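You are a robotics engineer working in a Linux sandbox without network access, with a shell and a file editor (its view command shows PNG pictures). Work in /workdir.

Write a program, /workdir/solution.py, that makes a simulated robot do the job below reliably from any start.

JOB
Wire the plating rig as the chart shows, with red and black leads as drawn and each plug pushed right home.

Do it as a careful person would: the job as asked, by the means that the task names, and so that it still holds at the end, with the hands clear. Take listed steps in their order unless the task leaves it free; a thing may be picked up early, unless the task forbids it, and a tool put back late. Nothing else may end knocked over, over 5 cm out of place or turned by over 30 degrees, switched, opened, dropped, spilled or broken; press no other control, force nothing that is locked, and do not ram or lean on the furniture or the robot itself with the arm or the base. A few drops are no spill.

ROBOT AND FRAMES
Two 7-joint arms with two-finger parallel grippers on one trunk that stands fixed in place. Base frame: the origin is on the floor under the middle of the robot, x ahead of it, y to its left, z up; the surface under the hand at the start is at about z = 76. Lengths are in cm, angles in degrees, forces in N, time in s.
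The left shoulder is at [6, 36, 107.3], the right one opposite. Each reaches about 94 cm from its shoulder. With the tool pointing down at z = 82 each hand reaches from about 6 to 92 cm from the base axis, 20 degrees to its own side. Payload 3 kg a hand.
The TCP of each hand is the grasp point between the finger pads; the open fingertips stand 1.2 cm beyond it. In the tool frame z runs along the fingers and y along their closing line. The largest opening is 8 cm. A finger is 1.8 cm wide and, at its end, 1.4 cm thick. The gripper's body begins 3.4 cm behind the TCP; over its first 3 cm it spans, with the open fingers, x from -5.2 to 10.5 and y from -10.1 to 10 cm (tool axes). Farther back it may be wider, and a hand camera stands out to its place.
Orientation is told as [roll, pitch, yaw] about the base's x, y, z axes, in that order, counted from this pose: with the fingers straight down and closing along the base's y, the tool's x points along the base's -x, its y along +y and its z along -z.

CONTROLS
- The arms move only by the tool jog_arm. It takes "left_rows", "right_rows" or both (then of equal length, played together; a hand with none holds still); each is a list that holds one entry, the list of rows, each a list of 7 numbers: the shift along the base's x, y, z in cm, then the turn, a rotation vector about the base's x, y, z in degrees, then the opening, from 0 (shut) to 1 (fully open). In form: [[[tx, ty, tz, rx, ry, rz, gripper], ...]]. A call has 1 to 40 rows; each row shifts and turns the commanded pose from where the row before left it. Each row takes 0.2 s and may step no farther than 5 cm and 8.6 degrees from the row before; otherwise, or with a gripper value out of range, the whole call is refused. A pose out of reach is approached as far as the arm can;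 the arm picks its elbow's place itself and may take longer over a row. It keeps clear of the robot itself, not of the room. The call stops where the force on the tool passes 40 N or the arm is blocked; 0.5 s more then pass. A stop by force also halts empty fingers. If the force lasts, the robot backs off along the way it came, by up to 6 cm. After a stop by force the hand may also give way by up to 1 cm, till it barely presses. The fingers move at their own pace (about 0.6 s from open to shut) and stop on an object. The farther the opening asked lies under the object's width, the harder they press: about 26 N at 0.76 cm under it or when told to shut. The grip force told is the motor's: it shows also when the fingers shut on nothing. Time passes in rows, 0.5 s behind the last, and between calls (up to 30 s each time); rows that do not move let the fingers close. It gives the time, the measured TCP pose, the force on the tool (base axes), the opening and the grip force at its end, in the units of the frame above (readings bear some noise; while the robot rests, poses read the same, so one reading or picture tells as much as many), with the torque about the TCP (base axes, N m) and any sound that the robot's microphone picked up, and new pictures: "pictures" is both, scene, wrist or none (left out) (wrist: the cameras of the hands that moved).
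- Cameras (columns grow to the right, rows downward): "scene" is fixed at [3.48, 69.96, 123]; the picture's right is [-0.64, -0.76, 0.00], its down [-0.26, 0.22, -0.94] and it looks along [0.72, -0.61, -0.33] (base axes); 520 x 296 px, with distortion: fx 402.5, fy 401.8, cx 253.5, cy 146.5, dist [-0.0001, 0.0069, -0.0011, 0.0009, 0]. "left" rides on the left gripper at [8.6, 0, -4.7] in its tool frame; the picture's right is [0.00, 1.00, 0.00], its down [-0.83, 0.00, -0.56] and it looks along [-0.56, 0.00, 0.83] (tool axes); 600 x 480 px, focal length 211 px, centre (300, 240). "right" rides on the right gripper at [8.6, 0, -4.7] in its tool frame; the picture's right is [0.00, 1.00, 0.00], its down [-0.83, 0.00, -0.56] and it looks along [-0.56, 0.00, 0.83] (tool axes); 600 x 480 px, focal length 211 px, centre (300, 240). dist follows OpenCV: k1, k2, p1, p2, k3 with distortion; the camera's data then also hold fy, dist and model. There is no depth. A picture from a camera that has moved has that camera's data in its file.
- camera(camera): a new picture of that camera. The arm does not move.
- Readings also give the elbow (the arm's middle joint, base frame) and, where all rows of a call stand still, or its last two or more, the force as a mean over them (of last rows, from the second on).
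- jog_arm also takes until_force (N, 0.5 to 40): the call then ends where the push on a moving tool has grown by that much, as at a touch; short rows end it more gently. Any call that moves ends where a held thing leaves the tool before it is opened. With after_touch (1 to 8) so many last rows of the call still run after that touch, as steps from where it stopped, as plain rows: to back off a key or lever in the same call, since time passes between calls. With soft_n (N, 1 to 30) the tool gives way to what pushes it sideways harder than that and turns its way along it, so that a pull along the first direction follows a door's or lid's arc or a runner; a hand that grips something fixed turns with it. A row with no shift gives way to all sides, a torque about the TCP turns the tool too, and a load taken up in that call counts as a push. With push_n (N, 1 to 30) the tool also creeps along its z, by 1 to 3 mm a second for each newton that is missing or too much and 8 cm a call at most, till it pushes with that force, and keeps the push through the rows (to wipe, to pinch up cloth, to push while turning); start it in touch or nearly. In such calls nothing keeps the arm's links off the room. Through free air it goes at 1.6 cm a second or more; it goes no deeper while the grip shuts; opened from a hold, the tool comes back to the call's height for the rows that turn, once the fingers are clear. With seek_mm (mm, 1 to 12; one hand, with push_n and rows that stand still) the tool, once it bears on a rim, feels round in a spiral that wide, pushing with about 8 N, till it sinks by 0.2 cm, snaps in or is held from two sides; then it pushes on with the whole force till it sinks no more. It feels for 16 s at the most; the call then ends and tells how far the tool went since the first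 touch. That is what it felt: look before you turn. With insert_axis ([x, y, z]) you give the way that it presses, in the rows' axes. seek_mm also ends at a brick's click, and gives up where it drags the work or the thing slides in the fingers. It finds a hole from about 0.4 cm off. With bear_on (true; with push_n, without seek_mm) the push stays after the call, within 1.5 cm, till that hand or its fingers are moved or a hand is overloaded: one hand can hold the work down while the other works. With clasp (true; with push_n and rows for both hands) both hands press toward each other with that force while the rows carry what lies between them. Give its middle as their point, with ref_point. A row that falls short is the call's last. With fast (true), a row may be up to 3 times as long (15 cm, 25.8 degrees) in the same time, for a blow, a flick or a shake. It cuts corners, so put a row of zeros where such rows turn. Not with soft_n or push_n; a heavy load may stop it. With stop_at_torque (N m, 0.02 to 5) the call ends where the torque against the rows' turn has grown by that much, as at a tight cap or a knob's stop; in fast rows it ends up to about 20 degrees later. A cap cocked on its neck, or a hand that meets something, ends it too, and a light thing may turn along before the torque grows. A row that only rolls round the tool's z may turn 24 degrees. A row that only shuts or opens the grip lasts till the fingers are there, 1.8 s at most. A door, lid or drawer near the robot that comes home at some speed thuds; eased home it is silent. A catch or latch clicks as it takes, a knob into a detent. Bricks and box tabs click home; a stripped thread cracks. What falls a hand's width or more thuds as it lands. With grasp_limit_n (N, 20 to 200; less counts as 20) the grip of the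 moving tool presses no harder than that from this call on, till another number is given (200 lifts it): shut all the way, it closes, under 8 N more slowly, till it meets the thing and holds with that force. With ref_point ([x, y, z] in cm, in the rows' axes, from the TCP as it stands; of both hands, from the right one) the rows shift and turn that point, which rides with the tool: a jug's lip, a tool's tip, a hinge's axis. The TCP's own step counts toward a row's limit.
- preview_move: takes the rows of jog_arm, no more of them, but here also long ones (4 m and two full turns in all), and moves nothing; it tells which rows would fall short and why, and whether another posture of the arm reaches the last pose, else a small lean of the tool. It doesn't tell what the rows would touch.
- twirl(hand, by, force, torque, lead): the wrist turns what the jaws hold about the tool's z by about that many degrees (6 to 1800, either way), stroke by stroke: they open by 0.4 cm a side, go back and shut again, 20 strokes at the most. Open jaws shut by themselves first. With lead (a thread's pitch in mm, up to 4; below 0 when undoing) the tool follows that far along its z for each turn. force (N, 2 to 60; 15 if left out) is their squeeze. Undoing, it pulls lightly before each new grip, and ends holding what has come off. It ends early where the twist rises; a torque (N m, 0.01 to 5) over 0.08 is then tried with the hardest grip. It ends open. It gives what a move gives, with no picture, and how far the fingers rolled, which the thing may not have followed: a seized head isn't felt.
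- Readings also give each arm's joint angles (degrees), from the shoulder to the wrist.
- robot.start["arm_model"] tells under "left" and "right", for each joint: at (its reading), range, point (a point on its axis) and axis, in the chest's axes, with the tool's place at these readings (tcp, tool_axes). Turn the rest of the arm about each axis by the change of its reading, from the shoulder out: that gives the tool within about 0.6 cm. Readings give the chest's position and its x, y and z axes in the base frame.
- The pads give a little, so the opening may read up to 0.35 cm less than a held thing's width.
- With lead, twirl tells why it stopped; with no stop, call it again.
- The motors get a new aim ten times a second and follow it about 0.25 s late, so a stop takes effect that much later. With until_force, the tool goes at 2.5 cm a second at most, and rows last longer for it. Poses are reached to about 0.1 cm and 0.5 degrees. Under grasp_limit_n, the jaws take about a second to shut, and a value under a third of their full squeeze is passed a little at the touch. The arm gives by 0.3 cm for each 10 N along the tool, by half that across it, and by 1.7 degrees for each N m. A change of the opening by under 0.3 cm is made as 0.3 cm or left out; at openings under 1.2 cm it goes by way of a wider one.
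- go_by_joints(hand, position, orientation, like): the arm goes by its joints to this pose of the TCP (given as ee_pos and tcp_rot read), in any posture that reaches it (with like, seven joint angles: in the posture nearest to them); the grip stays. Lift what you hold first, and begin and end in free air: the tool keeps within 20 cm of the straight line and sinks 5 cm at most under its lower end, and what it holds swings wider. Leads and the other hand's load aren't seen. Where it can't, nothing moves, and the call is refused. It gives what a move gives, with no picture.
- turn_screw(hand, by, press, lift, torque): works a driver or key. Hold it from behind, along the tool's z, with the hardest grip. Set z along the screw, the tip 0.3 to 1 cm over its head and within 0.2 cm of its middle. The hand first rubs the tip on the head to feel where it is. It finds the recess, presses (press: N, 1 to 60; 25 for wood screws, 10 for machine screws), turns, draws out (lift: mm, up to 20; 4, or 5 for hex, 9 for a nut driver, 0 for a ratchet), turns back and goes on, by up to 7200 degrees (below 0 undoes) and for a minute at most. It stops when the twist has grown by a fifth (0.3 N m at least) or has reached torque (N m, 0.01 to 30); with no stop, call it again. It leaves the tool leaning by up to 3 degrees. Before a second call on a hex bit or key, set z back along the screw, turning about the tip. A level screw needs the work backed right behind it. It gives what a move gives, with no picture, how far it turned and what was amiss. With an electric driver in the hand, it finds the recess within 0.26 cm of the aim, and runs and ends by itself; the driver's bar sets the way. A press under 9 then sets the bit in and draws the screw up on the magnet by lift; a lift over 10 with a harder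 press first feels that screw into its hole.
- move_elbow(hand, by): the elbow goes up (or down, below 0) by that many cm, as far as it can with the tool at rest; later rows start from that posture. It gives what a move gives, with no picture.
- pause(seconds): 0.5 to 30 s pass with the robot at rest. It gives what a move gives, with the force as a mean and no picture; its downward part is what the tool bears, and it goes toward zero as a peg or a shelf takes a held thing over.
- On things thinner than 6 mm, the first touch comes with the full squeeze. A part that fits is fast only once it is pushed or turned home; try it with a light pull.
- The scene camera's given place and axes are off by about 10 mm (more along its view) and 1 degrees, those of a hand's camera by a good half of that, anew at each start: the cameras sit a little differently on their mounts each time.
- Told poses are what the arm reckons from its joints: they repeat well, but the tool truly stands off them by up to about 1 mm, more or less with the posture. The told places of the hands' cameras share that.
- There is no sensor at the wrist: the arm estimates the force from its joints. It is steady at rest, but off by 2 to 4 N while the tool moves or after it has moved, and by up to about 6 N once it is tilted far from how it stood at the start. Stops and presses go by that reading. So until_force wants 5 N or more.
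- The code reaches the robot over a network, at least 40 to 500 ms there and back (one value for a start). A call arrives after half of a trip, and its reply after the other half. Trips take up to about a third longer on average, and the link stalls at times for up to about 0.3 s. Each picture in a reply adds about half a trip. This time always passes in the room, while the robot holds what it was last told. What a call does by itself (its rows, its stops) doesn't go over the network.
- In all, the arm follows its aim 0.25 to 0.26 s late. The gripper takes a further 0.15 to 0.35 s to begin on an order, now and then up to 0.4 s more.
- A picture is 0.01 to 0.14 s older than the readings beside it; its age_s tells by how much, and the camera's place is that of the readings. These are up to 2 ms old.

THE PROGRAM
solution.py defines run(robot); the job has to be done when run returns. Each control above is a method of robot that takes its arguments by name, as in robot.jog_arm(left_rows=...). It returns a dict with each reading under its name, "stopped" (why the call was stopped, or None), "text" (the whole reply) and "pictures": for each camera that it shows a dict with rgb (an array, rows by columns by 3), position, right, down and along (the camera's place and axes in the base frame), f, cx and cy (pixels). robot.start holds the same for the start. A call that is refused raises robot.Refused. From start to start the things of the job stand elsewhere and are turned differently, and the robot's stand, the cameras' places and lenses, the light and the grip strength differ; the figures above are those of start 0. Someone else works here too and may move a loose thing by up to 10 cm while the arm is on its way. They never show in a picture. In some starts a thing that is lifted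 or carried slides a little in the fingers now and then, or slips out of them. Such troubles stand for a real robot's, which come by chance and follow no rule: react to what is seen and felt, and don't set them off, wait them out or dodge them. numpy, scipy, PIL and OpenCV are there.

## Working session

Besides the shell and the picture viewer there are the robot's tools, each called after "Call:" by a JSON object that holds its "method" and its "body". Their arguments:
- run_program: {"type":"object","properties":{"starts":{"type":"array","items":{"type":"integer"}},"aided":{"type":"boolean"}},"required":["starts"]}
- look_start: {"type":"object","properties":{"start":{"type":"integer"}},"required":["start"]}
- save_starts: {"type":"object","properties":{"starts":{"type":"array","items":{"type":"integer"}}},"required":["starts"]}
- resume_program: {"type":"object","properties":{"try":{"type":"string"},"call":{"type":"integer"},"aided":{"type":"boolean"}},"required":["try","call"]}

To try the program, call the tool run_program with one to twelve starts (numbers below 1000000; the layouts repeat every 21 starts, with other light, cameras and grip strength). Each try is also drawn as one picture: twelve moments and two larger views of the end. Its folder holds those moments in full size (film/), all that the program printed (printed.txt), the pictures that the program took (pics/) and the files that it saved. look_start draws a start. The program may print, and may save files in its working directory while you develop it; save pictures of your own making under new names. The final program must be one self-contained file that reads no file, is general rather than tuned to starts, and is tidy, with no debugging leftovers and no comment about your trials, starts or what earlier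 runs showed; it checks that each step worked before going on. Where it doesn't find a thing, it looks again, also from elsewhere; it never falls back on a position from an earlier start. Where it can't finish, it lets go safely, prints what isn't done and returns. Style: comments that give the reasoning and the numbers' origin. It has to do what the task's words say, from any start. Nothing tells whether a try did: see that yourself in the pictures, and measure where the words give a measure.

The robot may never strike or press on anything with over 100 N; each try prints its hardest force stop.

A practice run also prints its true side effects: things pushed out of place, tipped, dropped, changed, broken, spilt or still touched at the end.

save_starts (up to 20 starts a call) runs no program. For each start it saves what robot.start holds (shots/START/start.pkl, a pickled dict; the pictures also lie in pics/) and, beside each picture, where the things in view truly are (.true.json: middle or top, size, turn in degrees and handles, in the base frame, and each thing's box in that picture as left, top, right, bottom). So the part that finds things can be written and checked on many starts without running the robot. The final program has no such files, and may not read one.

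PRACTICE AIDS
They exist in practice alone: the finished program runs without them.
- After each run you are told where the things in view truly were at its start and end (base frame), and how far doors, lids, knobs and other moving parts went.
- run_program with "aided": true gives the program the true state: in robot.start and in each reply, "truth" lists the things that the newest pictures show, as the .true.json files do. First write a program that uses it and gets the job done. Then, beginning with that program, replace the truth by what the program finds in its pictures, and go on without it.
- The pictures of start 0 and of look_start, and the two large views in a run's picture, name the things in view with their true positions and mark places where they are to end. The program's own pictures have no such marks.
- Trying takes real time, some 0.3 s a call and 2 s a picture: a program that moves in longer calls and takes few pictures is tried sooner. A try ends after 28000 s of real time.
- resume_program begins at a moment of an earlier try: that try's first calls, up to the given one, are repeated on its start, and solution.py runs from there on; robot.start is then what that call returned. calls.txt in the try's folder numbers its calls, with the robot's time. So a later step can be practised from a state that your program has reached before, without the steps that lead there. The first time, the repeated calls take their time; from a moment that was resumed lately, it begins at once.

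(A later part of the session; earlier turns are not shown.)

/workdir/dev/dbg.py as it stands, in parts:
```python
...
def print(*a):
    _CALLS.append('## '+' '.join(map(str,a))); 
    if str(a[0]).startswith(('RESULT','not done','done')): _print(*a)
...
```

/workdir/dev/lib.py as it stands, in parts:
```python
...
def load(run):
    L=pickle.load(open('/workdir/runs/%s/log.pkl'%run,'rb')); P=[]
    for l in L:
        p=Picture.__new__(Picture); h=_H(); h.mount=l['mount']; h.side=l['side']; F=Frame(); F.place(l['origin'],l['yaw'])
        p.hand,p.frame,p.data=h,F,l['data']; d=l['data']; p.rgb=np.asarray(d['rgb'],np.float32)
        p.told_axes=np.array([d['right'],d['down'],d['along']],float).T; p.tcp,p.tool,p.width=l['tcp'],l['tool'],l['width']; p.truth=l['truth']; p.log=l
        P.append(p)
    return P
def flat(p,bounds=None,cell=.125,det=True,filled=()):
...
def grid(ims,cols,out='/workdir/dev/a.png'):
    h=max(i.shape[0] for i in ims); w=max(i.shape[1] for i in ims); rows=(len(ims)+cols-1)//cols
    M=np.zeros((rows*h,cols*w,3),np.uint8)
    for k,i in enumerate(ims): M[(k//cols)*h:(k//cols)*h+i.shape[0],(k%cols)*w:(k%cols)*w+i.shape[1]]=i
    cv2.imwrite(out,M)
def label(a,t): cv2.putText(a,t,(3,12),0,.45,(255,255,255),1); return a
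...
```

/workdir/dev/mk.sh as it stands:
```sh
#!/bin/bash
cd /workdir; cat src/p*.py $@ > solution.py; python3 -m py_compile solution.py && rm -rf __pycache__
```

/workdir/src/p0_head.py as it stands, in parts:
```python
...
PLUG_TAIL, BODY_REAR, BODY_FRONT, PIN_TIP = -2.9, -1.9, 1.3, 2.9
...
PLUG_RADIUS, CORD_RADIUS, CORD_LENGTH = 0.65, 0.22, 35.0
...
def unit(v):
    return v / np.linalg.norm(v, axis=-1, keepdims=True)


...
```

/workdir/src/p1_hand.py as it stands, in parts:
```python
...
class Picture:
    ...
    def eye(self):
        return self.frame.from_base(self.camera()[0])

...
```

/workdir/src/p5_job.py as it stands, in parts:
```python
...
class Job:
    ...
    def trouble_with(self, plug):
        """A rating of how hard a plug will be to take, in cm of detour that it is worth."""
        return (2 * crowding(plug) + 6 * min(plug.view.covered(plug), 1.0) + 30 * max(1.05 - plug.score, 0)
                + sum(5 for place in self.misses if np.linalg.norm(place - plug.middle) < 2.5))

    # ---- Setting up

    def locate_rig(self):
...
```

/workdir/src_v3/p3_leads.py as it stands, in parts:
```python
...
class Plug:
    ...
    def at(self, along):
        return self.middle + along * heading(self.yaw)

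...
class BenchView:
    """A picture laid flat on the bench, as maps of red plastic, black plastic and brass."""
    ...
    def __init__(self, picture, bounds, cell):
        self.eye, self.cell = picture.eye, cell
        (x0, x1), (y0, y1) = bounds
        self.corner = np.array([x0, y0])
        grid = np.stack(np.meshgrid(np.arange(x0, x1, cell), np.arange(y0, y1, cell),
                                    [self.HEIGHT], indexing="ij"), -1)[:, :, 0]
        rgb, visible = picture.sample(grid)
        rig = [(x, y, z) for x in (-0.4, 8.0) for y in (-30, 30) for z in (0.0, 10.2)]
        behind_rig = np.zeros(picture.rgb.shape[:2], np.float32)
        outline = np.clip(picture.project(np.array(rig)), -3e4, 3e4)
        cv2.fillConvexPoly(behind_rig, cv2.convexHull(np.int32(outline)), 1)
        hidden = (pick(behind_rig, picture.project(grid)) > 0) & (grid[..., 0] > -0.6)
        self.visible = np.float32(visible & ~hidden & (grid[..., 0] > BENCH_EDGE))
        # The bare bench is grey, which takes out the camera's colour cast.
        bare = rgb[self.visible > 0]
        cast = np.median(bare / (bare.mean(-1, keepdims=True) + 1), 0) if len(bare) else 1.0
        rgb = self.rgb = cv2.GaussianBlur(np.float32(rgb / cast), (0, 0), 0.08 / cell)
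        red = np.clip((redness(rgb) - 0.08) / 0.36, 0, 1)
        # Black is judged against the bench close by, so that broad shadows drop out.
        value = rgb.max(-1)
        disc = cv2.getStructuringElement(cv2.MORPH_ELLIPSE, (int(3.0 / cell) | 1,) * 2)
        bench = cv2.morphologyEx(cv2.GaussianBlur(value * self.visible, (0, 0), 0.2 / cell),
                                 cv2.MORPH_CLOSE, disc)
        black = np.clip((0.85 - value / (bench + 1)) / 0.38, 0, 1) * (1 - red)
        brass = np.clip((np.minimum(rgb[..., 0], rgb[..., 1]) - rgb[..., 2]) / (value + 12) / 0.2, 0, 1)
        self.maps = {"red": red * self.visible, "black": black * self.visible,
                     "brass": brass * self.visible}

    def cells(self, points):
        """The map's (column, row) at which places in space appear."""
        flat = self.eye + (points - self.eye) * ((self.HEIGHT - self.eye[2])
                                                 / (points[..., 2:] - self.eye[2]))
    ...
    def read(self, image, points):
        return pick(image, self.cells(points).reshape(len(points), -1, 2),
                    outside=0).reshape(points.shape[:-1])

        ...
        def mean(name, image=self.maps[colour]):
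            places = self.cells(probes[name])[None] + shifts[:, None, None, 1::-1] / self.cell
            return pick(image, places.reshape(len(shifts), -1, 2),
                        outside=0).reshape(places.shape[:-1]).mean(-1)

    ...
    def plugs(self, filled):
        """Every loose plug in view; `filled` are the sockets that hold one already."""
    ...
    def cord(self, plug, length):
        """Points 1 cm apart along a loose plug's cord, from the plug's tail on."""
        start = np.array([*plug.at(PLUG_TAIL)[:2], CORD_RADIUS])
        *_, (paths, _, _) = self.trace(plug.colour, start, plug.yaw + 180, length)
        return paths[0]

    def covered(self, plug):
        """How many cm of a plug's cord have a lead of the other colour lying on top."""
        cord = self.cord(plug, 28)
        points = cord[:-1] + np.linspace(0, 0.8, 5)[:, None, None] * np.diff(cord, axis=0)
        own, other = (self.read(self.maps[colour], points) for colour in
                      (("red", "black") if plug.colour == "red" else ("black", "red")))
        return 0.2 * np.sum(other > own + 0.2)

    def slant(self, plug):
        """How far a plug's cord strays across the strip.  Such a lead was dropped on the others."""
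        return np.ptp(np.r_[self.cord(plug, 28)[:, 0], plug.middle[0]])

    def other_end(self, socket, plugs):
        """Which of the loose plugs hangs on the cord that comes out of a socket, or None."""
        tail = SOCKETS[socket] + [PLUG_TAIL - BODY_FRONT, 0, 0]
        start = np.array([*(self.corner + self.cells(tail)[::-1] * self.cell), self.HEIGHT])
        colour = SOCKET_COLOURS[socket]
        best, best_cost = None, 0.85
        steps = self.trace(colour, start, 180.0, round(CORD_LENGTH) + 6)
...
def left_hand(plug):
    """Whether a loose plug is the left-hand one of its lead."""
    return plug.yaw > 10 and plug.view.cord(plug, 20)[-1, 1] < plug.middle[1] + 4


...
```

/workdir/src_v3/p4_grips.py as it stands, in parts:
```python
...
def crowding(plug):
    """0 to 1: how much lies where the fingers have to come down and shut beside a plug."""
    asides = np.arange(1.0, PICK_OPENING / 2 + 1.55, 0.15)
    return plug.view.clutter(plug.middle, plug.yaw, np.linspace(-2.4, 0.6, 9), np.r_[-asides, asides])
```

```bash
cd /workdir; ls runs | tr '\n' ' '; echo; grep -n '^##' runs/028_start220/trace.txt | head -40
```

```text
002_start1 004_start0 005_start0 006_start0 007_start0 007_start10 007_start2 007_start20 008_start0 009_start0 009_start2 009_start20 010_start0 010_start10 011_start0 011_start10 011_start11 011_start14 012_start0 012_start2 012_start20 012_start3 013_start20 014_start2 015_start2 016_start0 016_start1 016_start4 016_start5 016_start6 016_start7 017_start0 017_start10 017_start6 018_start0 019_start0 020_start0 020_start11 020_start12 020_start14 020_start18 020_start20 021_start0 021_start11 021_start20 021_start9 022_start0 022_start11 022_start14 022_start20 022_start6 022_start8 023_start8 024_start8 025_start10 025_start12 025_start15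 025_start18 025_start3 025_start8 026_start106 026_start107 026_start109 026_start110 026_start112 026_start114 026_start118 026_start121 026_start122 026_start124 027_start106 028_start210 028_start211 028_start215 028_start220 028_start221 028_start222 028_start224 028_start225 028_start228 028_start230 
33:## plugs: r(-11.0,20.7) 88 s1.57 c1.00 L, r(-16.2,12.2) 138 s1.47 c1.00 L, b(-4.8,23.6) 94 s1.47 c0.00 L, r(-16.0,6.4) 106 s1.41 c1.00 L, b(-12.6,29.2) 90 s1.50 c0.00 L, b(-16.6,-10.4) -104 s1.19 c0.00, b(-2.2,-16.6) -82 s1.10 c1.00
34:## taking r(-16.2,12.2) 138 s1.47 c1.00 left lean 0 back 1 skew 0
42:## towing to [ -3.6  75.2   2.4 -90.  -20. ]
54:## taking r(-6.2,35.9) -98 s1.58 c0.00 left lean 0 back 0 skew 0
71:## plugs: r(-11.0,20.7) 88 s1.58 c1.00 L, r(-3.8,34.6) -90 s1.54 c0.03, b(-4.8,23.6) 94 s1.47 c0.00 L, r(-16.1,6.4) 106 s1.40 c1.00 L, b(-12.5,29.3) 90 s1.52 c0.00 L, r(-4.2,74.9) 82 s1.43 c0.00 L, b(-16.6,-10.5) -104 s1.21 c0.00, b(-2.4,-16.7) -86 s1.07 c0.00
72:## taking r(-16.1,6.4) 106 s1.40 c1.00 left lean 0 back 1 skew 0
80:## towing to [ -7.4  78.7   2.4 -90.  -20. ]
97:## plugs: r(-11.1,20.6) 92 s1.59 c0.54 L, r(-7.8,38.9) -92 s1.51 c0.00, r(-3.8,34.5) -90 s1.58 c0.08, b(-4.8,23.6) 94 s1.48 c0.00 L, b(-13.4,17.3) 146 s1.33 c1.00 L, b(-9.8,-13.1) -136 s1.41 c0.99, r(-4.2,74.9) 82 s1.43 c0.23 L, r(-7.6,79.2) 92 s1.43 c0.00 L, b(-2.4,-16.4) -86 s1.14 c0.00
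98:## taking b(-13.4,17.3) 146 s1.33 c1.00 left lean 0 back 1 skew 0
123:## trouble: there is no room for the fingers beside the black plug at (-12.4, 17.3)
130:## plugs: r(-10.6,21.3) 88 s1.54 c0.00 L, b(-4.8,23.6) 96 s1.35 c0.00 L, r(-7.8,39.0) -92 s1.52 c0.00, r(-3.7,34.8) -88 s1.53 c0.18, b(-13.1,17.9) 148 s1.29 c1.00 L, r(-4.2,74.8) 84 s1.48 c0.10 L, r(-7.6,79.2) 92 s1.49 c0.04 L, b(-2.4,-16.4) -86 s1.09 c0.00
131:## taking b(-13.1,17.9) 148 s1.29 c1.00 left lean 0 back 1 skew 0
156:## trouble: there is no room for the fingers beside the black plug at (-13.0, 18.5)
163:## plugs: r(-7.8,39.0) -90 s1.58 c0.01, r(-3.8,34.6) -90 s1.55 c0.23, r(-9.8,21.8) 84 s1.57 c0.03 L, b(-12.7,18.4) 140 s1.46 c1.00 L, b(-4.8,23.4) 96 s1.36 c0.00 L, b(-9.8,-13.1) -136 s1.43 c0.66, r(-14.3,-18.3) -98 s1.42 c0.00, b(-2.4,-16.6) -86 s1.21 c0.00, r(-4.2,74.8) 84 s1.39 c0.01 L
164:## raking the r(-9.8,21.8) 84 s1.57 c0.03
174:## plugs: r(-3.8,34.6) -90 s1.57 c0.15, r(-7.9,38.9) -92 s1.48 c0.01, r(-12.6,22.1) 90 s1.58 c0.97 L, b(-14.9,18.8) 132 s1.42 c1.00 L, b(-4.8,23.4) 94 s1.48 c0.00 L, r(-16.4,-18.0) -102 s1.53 c0.00, b(-9.8,-13.1) -136 s1.35 c0.66, b(-2.4,-16.3) -88 s1.11 c0.00, r(-4.3,74.8) 84 s1.32 c0.00 L
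175:## taking r(-12.6,22.1) 90 s1.58 c0.97 left lean 0 back 1 skew 0
183:## towing to [-11.2  82.2   1.7 -90.    0. ]
199:## plugs: r(-7.9,39.0) -92 s1.59 c0.34, r(-11.0,42.6) -88 s1.58 c0.00, r(-3.8,34.5) -90 s1.53 c0.22, b(-4.8,23.4) 94 s1.40 c0.00 L, b(-2.4,-16.3) -86 s1.14 c0.00, r(-4.3,74.8) 84 s1.39 c0.00 L
202:## plugs: r(-7.9,39.0) -92 s1.59 c0.34, r(-11.0,42.6) -88 s1.58 c0.00, r(-3.8,34.5) -90 s1.53 c0.22, b(-2.4,-16.5) -82 s1.17 c0.61, b(-4.8,23.4) 94 s1.40 c0.00 L, r(-4.3,74.8) 84 s1.39 c0.00 L
203:## raking the b(-2.4,-16.5) -82 s1.17 c0.61
213:## plugs: r(-7.8,39.0) -90 s1.59 c0.25, r(-11.1,42.5) -90 s1.58 c0.00, r(-3.8,34.6) -90 s1.55 c0.29, b(-12.9,22.1) 110 s1.42 c0.00 L, b(-14.2,-16.3) -108 s1.21 c0.00, r(-4.4,74.8) 84 s1.40 c0.09 L
216:## plugs: r(-7.8,39.0) -90 s1.59 c0.25, r(-11.1,42.5) -90 s1.58 c0.00, r(-3.8,34.6) -90 s1.55 c0.29, b(-14.2,-16.2) -106 s1.33 c0.00, b(-12.9,22.1) 110 s1.42 c0.00 L, r(-4.4,74.8) 84 s1.40 c0.09 L
217:## taking b(-14.2,-16.2) -106 s1.33 c0.00 left lean 22 back 0 skew 0
225:## handing over at [-11.5 -17.1   1.6 -75.   22. ]
233:## taking b(-11.2,-18.3) -74 s1.45 c0.00 right lean 22 back 0 skew 0
242:## inserting in 9
248:## pushing 9 from 0.25
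255:## gap 9 0.04
256:## a black plug is home in TANK CATHODE
259:## far end of 9: b(-12.9,7.6) 82 s1.44 c0.00
260:## taking b(-12.9,7.6) 82 s1.44 c0.00 right lean 22 back 0 skew 0
268:## inserting in 7
274:## pushing 7 from 0.72
281:## gap 7 -0.04
282:## a black plug is home in RHEOSTAT IN
288:## plugs: r(-11.1,42.6) -90 s1.58 c0.00, r(-7.9,39.0) -90 s1.57 c0.40, r(-3.8,34.5) -90 s1.54 c0.00, r(-4.4,74.8) 84 s1.45 c0.17 L, r(-7.8,79.2) 92 s1.42 c0.06 L
289:## taking r(-11.1,42.6) -90 s1.58 c0.00 left lean 22 back 0 skew 0
297:## handing over at [-11.5  -4.5   1.6 -75.   22. ]
305:## taking r(-11.2,-5.8) -76 s1.57 c0.00 right lean 22 back 0 skew 0
```

```bash
cd /workdir; cat dev/sv3.py; python3 - <<'E'
import json
T=json.load(open('/workdir/shots/10/pics/000_left.true.json'))
for t in T['things']:
    if 'lead' in t['name']: print(t)
E
```

```text
# surveys on a common y axis: sv3.py run first last [cols] [cell]
exec(open('/workdir/dev/lib.py').read())
ims=[]
for arg in sys.argv[1].split(','):
  run,a,b=arg.split(':')
  for k,p in enumerate(load(run)):
    if int(a)<=k<=int(b) and p.tcp[2]>95:
        im,v=flat(p,((-24,3),(p.eye[1]-36,p.eye[1]+36)),float(sys.argv[3]) if len(sys.argv)>3 else .19,False)
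        ims.append(label(im,'%s #%d'%(run[9:],k)))
grid(ims,int(sys.argv[2]))
{'name': 'red lead', 'centre': [68.8, -9.6, 76.4], 'corners': [[70.8, -26.7, 76.6], [63.6, 7.0, 76.6], [63.6, 7.0, 76.6], [70.8, -26.7, 76.6]], 'top_z': 76.6, 'box': [42, 221, 204, 256]}
{'name': 'black lead', 'centre': [65.0, 12.4, 76.5], 'corners': [[66.3, 29.9, 76.6], [66.3, 29.9, 76.6], [62.9, -4.9, 76.6], [62.9, -4.9, 76.6]], 'top_z': 76.9, 'box': [136, 217, 334, 236]}
{'name': 'red lead', 'centre': [67.8, 3.7, 76.3], 'corners': [[67.9, 21.1, 76.6], [67.9, 21.1, 76.6], [65.2, -13.5, 76.6], [65.2, -13.5, 76.6]], 'top_z': 76.6, 'box': [95, 228, 286, 246]}
{'name': 'black lead', 'centre': [75.4, 6.6, 76.3], 'corners': [[76.5, -10.8, 76.6], [74.6, 24.1, 76.6], [74.6, 24.1, 76.6], [76.5, -10.8, 76.6]], 'top_z': 76.6, 'box': [136, 268, 302, 276]}
{'name': 'red lead', 'centre': [72.2, -2.0, 76.4], 'corners': [[75.6, -18.9, 76.6], [64.7, 13.3, 76.7], [64.7, 13.3, 76.7], [75.6, -18.9, 76.6]], 'top_z': 76.7, 'box': [95, 228, 242, 273]}
```

```bash
cd /workdir; cat > dev/sv4.py <<'E'
# first y=14 survey of given runs, enlarged
exec(open('/workdir/dev/lib.py').read())
ims=[]
for run in sys.argv[1].split(','):
    P=load(run)
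    ks=[k for k,p in enumerate(P) if p.tcp[2]>95 and abs(p.eye[1]-14)<2 and k>7]
    k=ks[0]; p=P[k]
    im,v=flat(p,((-21,1),(-26,38)),.07,False)
    ims.append(label(im,'%s #%d'%(run,k)))
grid(ims,int(sys.argv[2]))
E
python3 dev/sv4.py 028_start220,028_start210,028_start215,028_start221,028_start222,028_start224,028_start225,028_start228,028_start230,025_start10 2
```

```text
(no output)
```

View /workdir/dev/a.png

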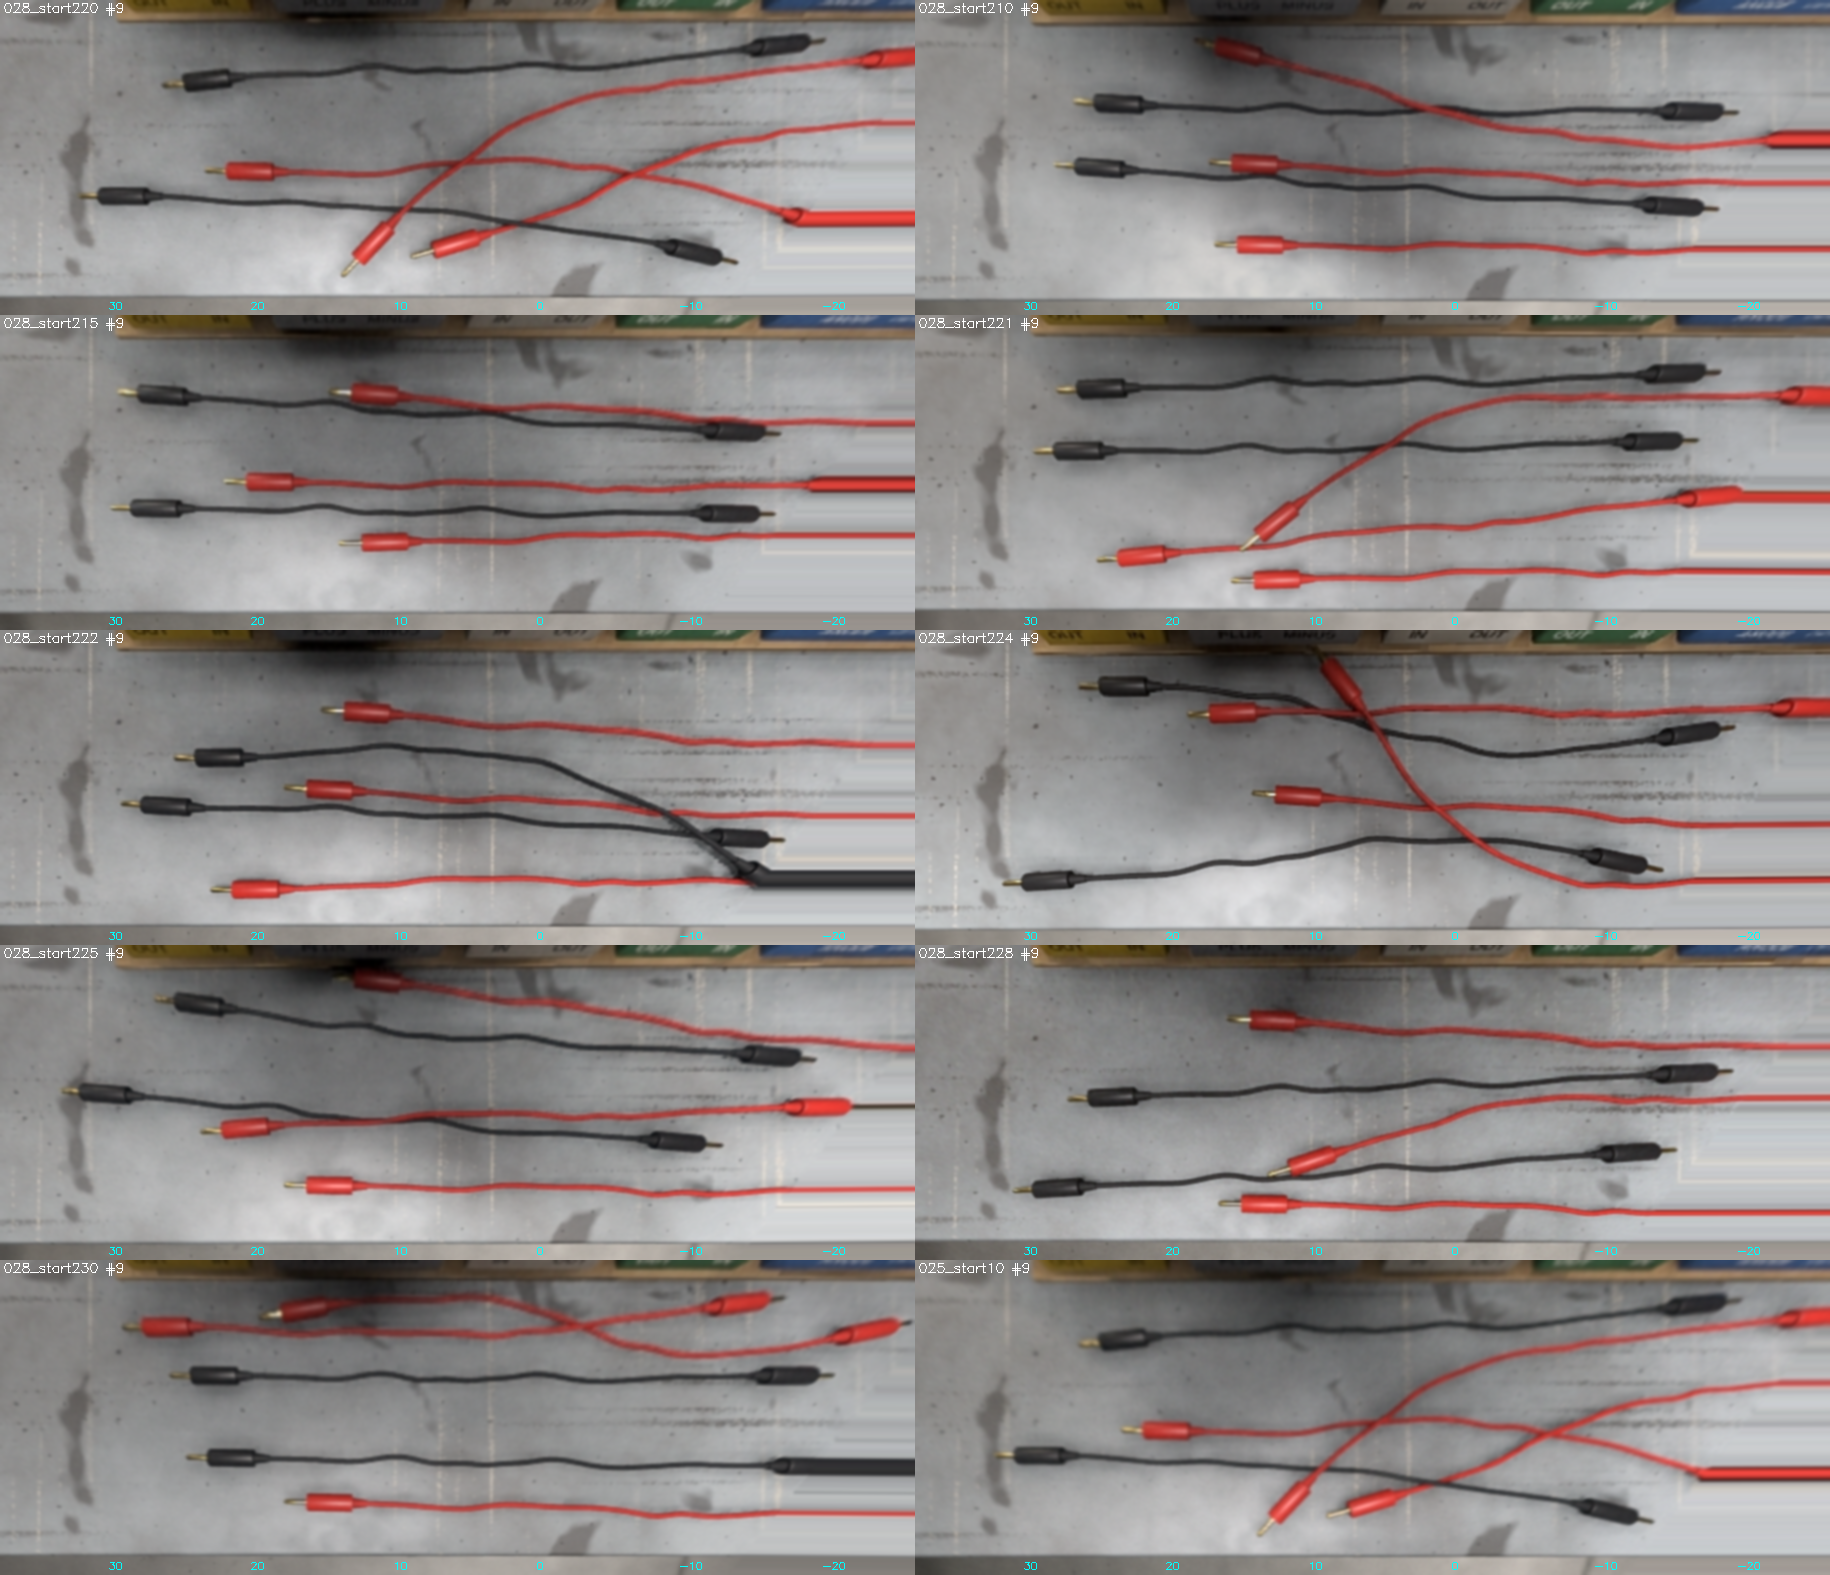

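```bash
cd /workdir; cat > dev/cov2.py <<'E'
exec(open('/workdir/dev/lib.py').read())
from scipy.ndimage import median_filter
def dense(c,n=8): return (c[:-1,None]+np.arange(n)[:,None]/n*np.diff(c,axis=0)[:,None]).reshape(-1,3)
def strip(v,img,c,w):
    d=dense(c); t=unit(np.gradient(d,axis=0)); s=np.cross([0,0,1.],t)
    return d,v.read(img,d[:,None]+np.arange(-w,w+.01,.06)[:,None]*s[:,None])
ims=[]
for run in sys.argv[1].split(','):
    P=load(run)
    ks=[k for k,p in enumerate(P) if p.tcp[2]>95 and abs(p.eye[1]-14)<8 and k>7][:int(sys.argv[2])]
    for k in ks:
        p=P[k]; v=BenchView(p,((-21,9),(p.eye[1]-40,p.eye[1]+40)),.125)
        H=[q for q in v.plugs(()) if left_hand(q) and q.middle[1]<45]
        ch=np.float32(v.rgb[...,0]-v.rgb[...,1:].mean(-1))
        C={id(q):v.cord(q,32) for q in H}
        for r in [q for q in H if q.colour=='red']:
            d,S=strip(v,ch,C[id(r)],.42); ridge=S.max(1); rel=ridge/median_filter(ridge,65,mode='nearest')
            vis=v.read(v.visible,d[:,None])[:,0]>.99
            free=vis.copy()
            for b in [q for q in H if q.colour=='black']:
                D=np.linalg.norm(d[:,None,:2]-dense(C[id(b)])[None,:,:2],axis=2).min(1)
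                free&=D>1
                i=D.argmin()
                if D[i]<.3 and vis[i]:
                    near=(D<.6)&(abs(np.arange(len(d))-i)<24)
                    print(run,k,'red',r.middle[:2].round(1),'black',b.middle[:2].round(1),'at',d[i,:2].round(1),'dip %.2f'%rel[near].min())
                    a,_=flat(p,[(x-3,x+3) for x in d[i,:2]],.04,False); ims.append(label(a,'%s#%d %.2f'%(run[9:],k,rel[near].min())))
            if rel[free].min()<.75: print('    free min %.2f'%rel[free].min(),run,k,d[free][rel[free].argmin()].round(1))
grid(ims,10)
E
python3 dev/cov2.py 028_start220,028_start210,028_start215,028_start221,028_start222,028_start224,028_start225,028_start228,028_start230,025_start10,025_start12,025_start15,025_start18,022_start0,022_start11,022_start14,022_start20,026_start110 3
```

```text
028_start220 9 red [-16.3  12.2] black [-12.8  29.3] at [-13.7   9.6] dip 0.90
028_start220 9 red [-16.    6.5] black [-12.8  29.3] at [-14.7   1.6] dip 0.13
028_start220 14 red [-16.2   6.5] black [-12.6  29.3] at [-14.7   1.6] dip 0.12
028_start220 18 red [-11.2  20.7] black [-13.4  17.3] at [-11.   15.7] dip 0.12
028_start210 9 red [-2.7 15.5] black [-6.4 23.9] at [-6.5  2.1] dip 0.99
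    free min 0.72 028_start210 9 [-4.1  9.7  0.2]
028_start210 14 red [-2.6 15.6] black [-6.3 23.9] at [-6.5  1.4] dip 0.91
028_start210 16 red [-2.6 15.7] black [-6.3 24. ] at [-6.5  1.8] dip 0.96
    free min 0.68 028_start215 9 [ -6.5 -14.5   0.2]
    free min 0.73 028_start215 14 [ -6.5 -15.3   0.2]
    free min 0.71 028_start215 18 [ -6.4 -14.8   0.2]
    free min 0.35 028_start221 9 [-15.3  15.    0.2]
028_start221 9 red [-13.5  12.9] black [-8.6 26.6] at [-8.   4.7] dip 0.89
028_start221 14 red [-10.4  15. ] black [-8.7 26.6] at [-8.4  7.8] dip 0.82
028_start221 19 red [-10.1  15.2] black [-8.6 26.7] at [-8.4  9.8] dip 0.78
028_start222 9 red [-10.2  15.2] black [-8.1 22.7] at [-11.8  -8.8] dip 0.09
028_start222 14 red [-10.2  15.2] black [-7.2 22.9] at [-11.7  -7. ] dip 0.01
028_start222 18 red [-10.3  15.3] black [-7.8 23.4] at [-11.8  -8.5] dip 0.14
028_start224 9 red [-4.9 16. ] black [-3.1 23.4] at [-4.7  9.2] dip 0.88
028_start224 9 red [-2.5  8.5] black [-3.1 23.4] at [-5.9  5.7] dip 0.84
028_start224 13 red [-4.9 16.1] black [-3.1 23.5] at [-4.7  9.4] dip 0.82
028_start224 13 red [-2.8  8.8] black [-3.1 23.5] at [-5.7  6.4] dip 0.90
    free min 0.69 028_start224 13 [-7.5  5.3  0.2]
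028_start224 15 red [-5.  16.1] black [-3.1 23.5] at [-4.6  9.3] dip 0.89
028_start224 15 red [-2.8  8.7] black [-3.1 23.5] at [-5.8  6.6] dip 0.85
028_start225 9 red [-11.9  21. ] black [-9.4 30.7] at [-11.3  10.8] dip 0.76
028_start225 14 red [-11.4  21.1] black [-9.4 30.8] at [-10.9  15.2] dip 0.97
    free min 0.73 028_start230 9 [-1.7 12.4  0.2]
025_start10 9 red [-16.2  12.1] black [-12.7  29.3] at [-13.6   9.8] dip 0.95
025_start10 9 red [-16.1   6.5] black [-12.7  29.3] at [-14.6   1.4] dip 0.12
025_start10 14 red [-16.2   6.4] black [-12.   29.3] at [-14.7   1.5] dip 0.12
025_start10 18 red [-11.   20.6] black [-14.4  18.2] at [-10.7  16.2] dip 0.29
    free min 0.02 025_start10 18 [-11.5  -7.2   0.2]
025_start12 9 red [-10.2  15.2] black [-8.1 22.6] at [-11.9  -8.9] dip 0.17
025_start12 14 red [-10.2  15.3] black [-7.4 22.6] at [-11.9  -8.7] dip 0.08
025_start12 19 red [-10.4  15.2] black [-8.2 24.8] at [-11.6  -6.3] dip 0.06
025_start15 9 red [-11.8  20.9] black [-9.4 30.6] at [-11.2  11.7] dip 0.97
025_start15 13 red [-11.3  21. ] black [-9.4 30.6] at [-10.9  15.1] dip 0.89
022_start0 9 red [-2.3 15.5] black [-6.1 23.7] at [-6.3  1.4] dip 0.95
    free min 0.74 022_start0 9 [-3.3 11.7  0.2]
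    free min 0.66 022_start0 14 [-11.6 -15.    0.2]
022_start0 14 red [-4.  15.9] black [-6.  23.7] at [-6.6 -0.8] dip 0.95
022_start0 16 red [-4.  15.9] black [-6.  23.7] at [-6.4 -0. ] dip 0.93
    free min 0.74 022_start0 16 [-10.5   7.9   0.2]
    free min 0.36 022_start11 9 [-15.4  15.    0.2]
022_start11 9 red [-13.6  12.9] black [-8.6 26.6] at [-8.2  5.1] dip 0.92
022_start11 14 red [-11.8  14.4] black [-8.5 26.6] at [-8.3  6.2] dip 0.90
022_start11 19 red [-11.6  14.2] black [-8.6 26.4] at [-8.2  5.9] dip 0.90
022_start14 9 red [-4.7 16. ] black [-2.9 23.5] at [-4.5  9.5] dip 0.86
022_start14 9 red [-2.4  8.4] black [-2.9 23.5] at [-5.6  5.7] dip 0.88
022_start14 13 red [-4.7 16. ] black [-2.9 23.5] at [-4.5  9.5] dip 0.95
022_start14 13 red [-2.3  8.5] black [-2.9 23.5] at [-5.7  5.7] dip 0.75
022_start14 15 red [-4.7 16. ] black [-2.9 23.5] at [-4.5  9.3] dip 0.92
    free min 0.69 022_start14 15 [-4.5  5.5  0.2]
022_start14 15 red [-2.3  8.5] black [-2.9 23.5] at [-5.7  5.7] dip 0.81
    free min 0.65 022_start20 14 [-1.8 11.6  0.2]
    free min 0.73 026_start110 9 [ -6.4 -14.7   0.2]/workdir/dev/cov2.py:17: RuntimeWarning: invalid value encountered in divide
  d,S=strip(v,ch,C[id(r)],.42); ridge=S.max(1); rel=ridge/median_filter(ridge,65,mode='nearest')
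```

View /workdir/dev/a.png

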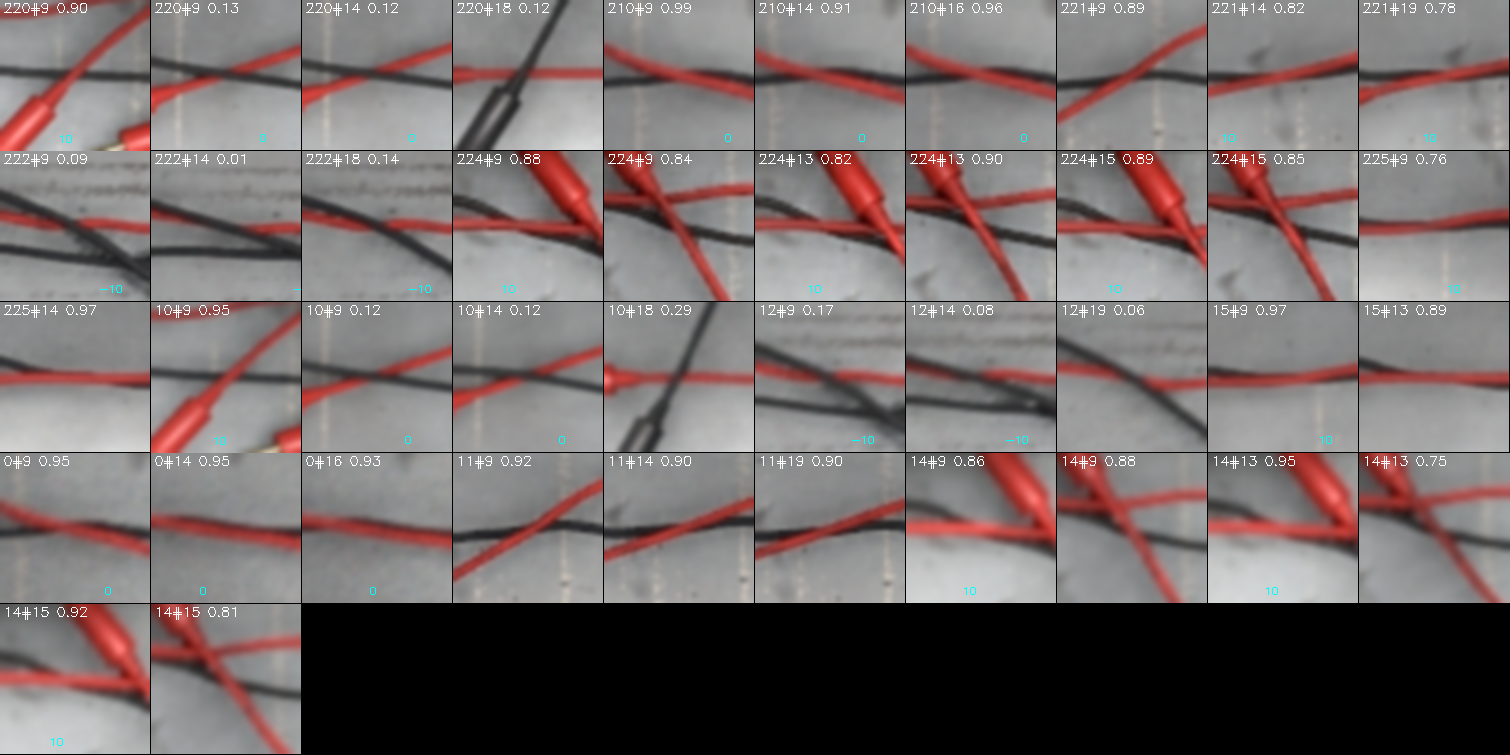

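```bash
cd /workdir; cp -r src src_v4; python3 - <<'E'
import re
p='/workdir/src/p3_leads.py'; s=open(p).read()
old=s[s.index('    def covered(self, plug):'):s.index('    def slant(self, plug):')]
new='''    def covered(self, plug):
        """Whether a lead of the other colour lies on top of a plug's cord.

        At a crossing the red keeps 0.75 or more of its strength if it is on top, else under 0.3.
        """
        cord = np.vstack([[*plug.at(BODY_REAR)[:2], CORD_RADIUS], self.cord(plug, 30)])
        steps = np.diff(cord, axis=0)[:, None]
        middle = cord[:-1, None] + np.arange(0, 1, 0.125)[:, None] * steps
        aside = np.linspace(-0.48, 0.48, 13)[:, None] * np.cross([0, 0, 1], unit(steps))
        strip = (middle[:, :, None] + aside[:, None]).reshape(-1, 13, 3)
        red = self.read(self.red_strength, strip) > 0.45
        if plug.colour == "red":
            gaps = ~red.any(1) & (self.read(self.visible, strip).min(1) > 0.99)
            return bool(np.any(gaps & (self.read(self.maps["black"], strip).max(1) > 0.5)))
        _, pieces = cv2.connectedComponents(np.uint8(red))
        return bool(np.intersect1d(pieces[:, 0], pieces[:, -1]).any())

'''
s=s.replace(old,new)
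s=s.replace('''                     "brass": brass * self.visible}
''','''                     "brass": brass * self.visible}
        # The red's strength, against the strongest red close by.
        chroma = (rgb[..., 0] - rgb[..., 1:].mean(-1)) * (self.maps["red"] > 0.2)
        self.red_strength = chroma / (cv2.dilate(chroma, disc) + 1)
''')
open(p,'w').write(s)
p='/workdir/src/p5_job.py'; s=open(p).read()
s=s.replace('''        """A rating of how hard a plug will be to take, in cm of detour that it is worth."""
        return (2 * crowding(plug) + 6 * min(plug.view.covered(plug), 1.0) + 30 * max(1.05 - plug.score, 0)
''','''        """A rating of how hard a plug will be to take, in cm of detour that it is worth.

        Lifting a lead from under another one throws that about, so it is the last resort.
        """
        return (2 * crowding(plug) + 25 * plug.view.covered(plug) + 30 * max(1.05 - plug.score, 0)
''')
open(p,'w').write(s)
E
cat > dev/cov3.py <<'E'
exec(open('/workdir/dev/lib.py').read())
import os
from multiprocessing import Pool
def one(run):
    out=[]
    if not os.path.exists('/workdir/runs/%s/log.pkl'%run): return out
    P=load(run)
    for k,p in enumerate(P):
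        if p.tcp[2]>95 and abs(p.eye[1]-14)<8 and 7<k<26:
            v=BenchView(p,((-21,9),(p.eye[1]-40,p.eye[1]+40)),.125)
            Q=[q for q in v.plugs(()) if q.middle[1]<45]
            C=[q for q in Q if v.covered(q)]
            if C:
                im,_=flat(p,((-21,1),(-24,48)),.15,False); H,W=im.shape[:2]
                for q in C: cv2.circle(im,(int((48-q.middle[1])/.15),int((1-q.middle[0])/.15)),9,(0,255,0),1)
                out.append(label(im,'%s #%d'%(run,k)))
    return out
runs=sorted(r for r in os.listdir('/workdir/runs') if r[:3] in sys.argv[1].split(','))
with Pool(8) as pool: ims=sum(pool.map(one,runs),[])
print(len(ims)); grid(ims,4)
E
nproc; python3 dev/cov3.py 028,026
```

```text
2
26
```

View /workdir/dev/a.png

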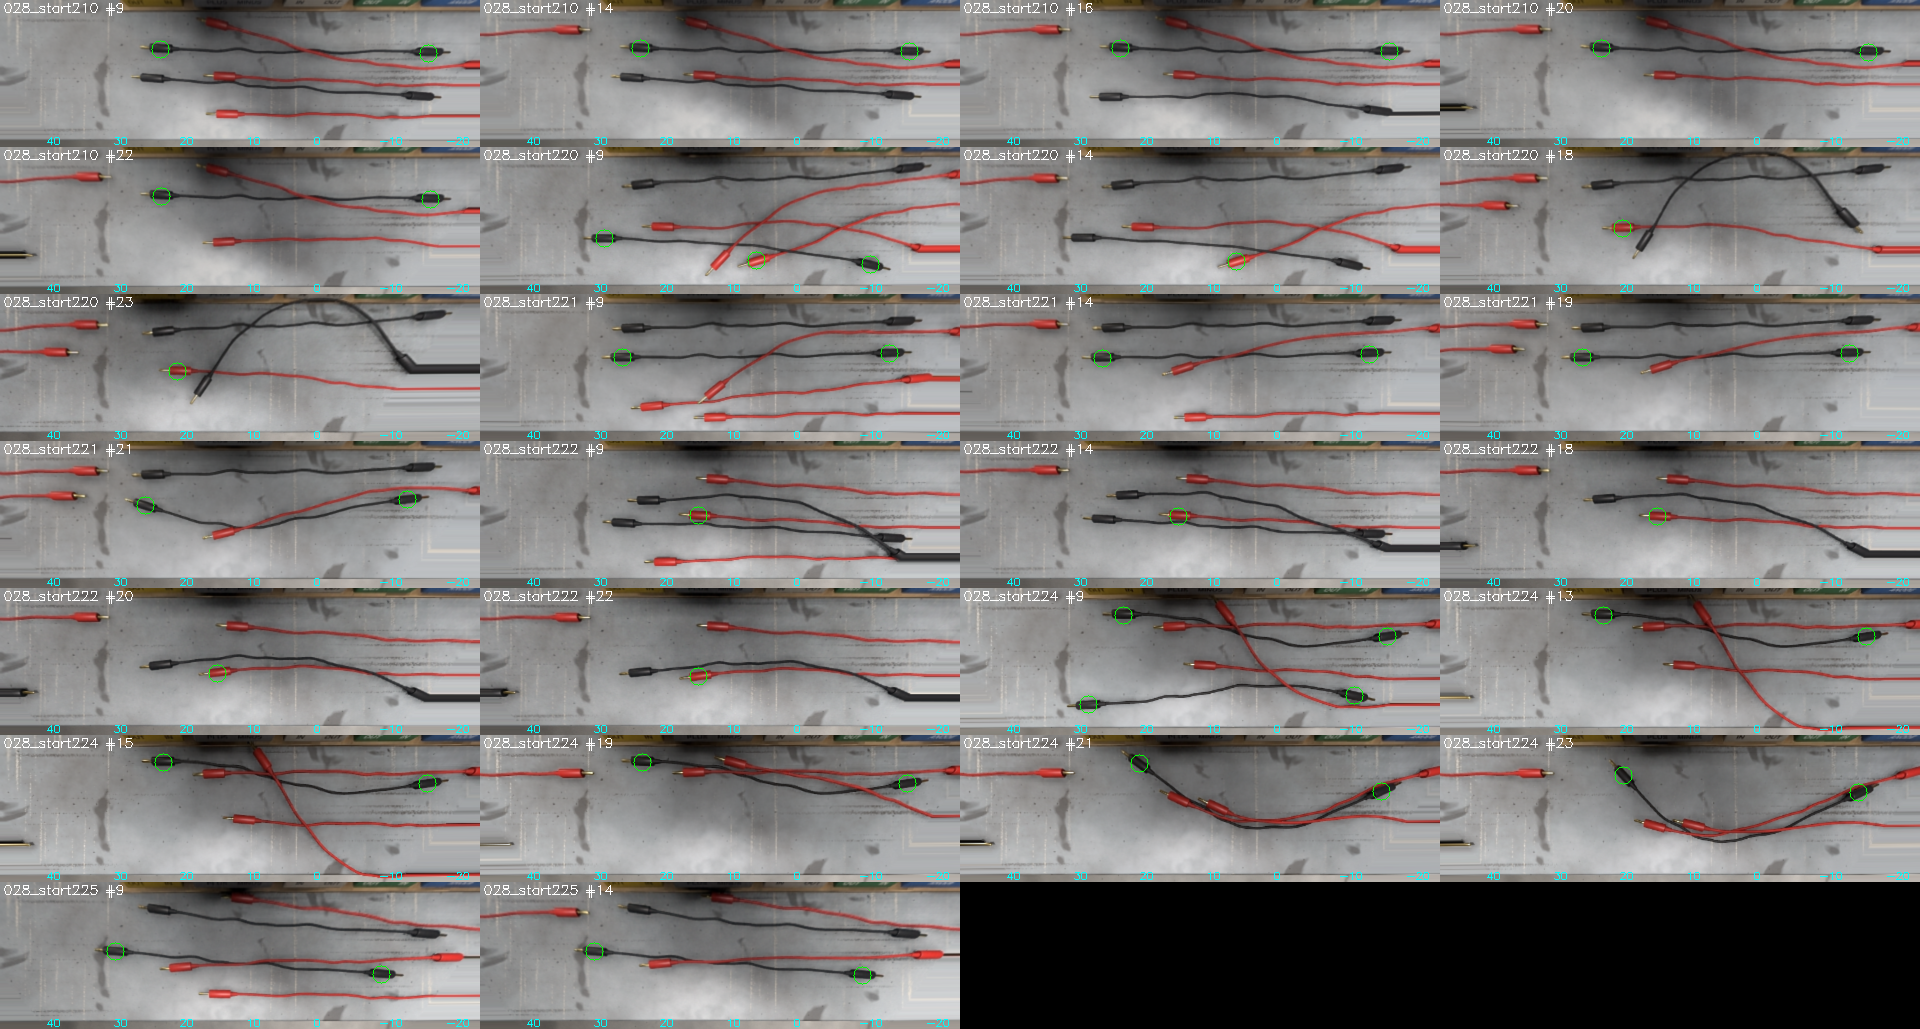

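```bash
cd /workdir; sed -i "s/c{crowding(p):.2f}\"/c{crowding(p):.2f}\"+(' U' if p.view.covered(p) else '')/" dev/dbg.py; grep -n "def _pl" dev/dbg.py; dev/mk.sh dev/dbg.py; python3 -c "import solution"; cat dev/sumr.py
```

```text
33:def _pl(p): return f"{p.colour[0]}({p.middle[0]:.1f},{p.middle[1]:.1f}) {p.yaw:.0f} s{p.score:.2f} c{crowding(p):.2f}"+(' U' if p.view.covered(p) else '')
import sys,glob,re
for d in sorted(glob.glob('/workdir/runs/%s*'%sys.argv[1])):
    try: T=open(d+'/trace.txt').read().split('\n')
    except: continue
    print(d.split('/')[-1])
    for k,l in enumerate(T):
        if l.startswith('## trouble') or 'thud' in l or 'passed its' in l or 'left the' in l or 'blocked' in l: print('   ',k+1,l[:200])
```

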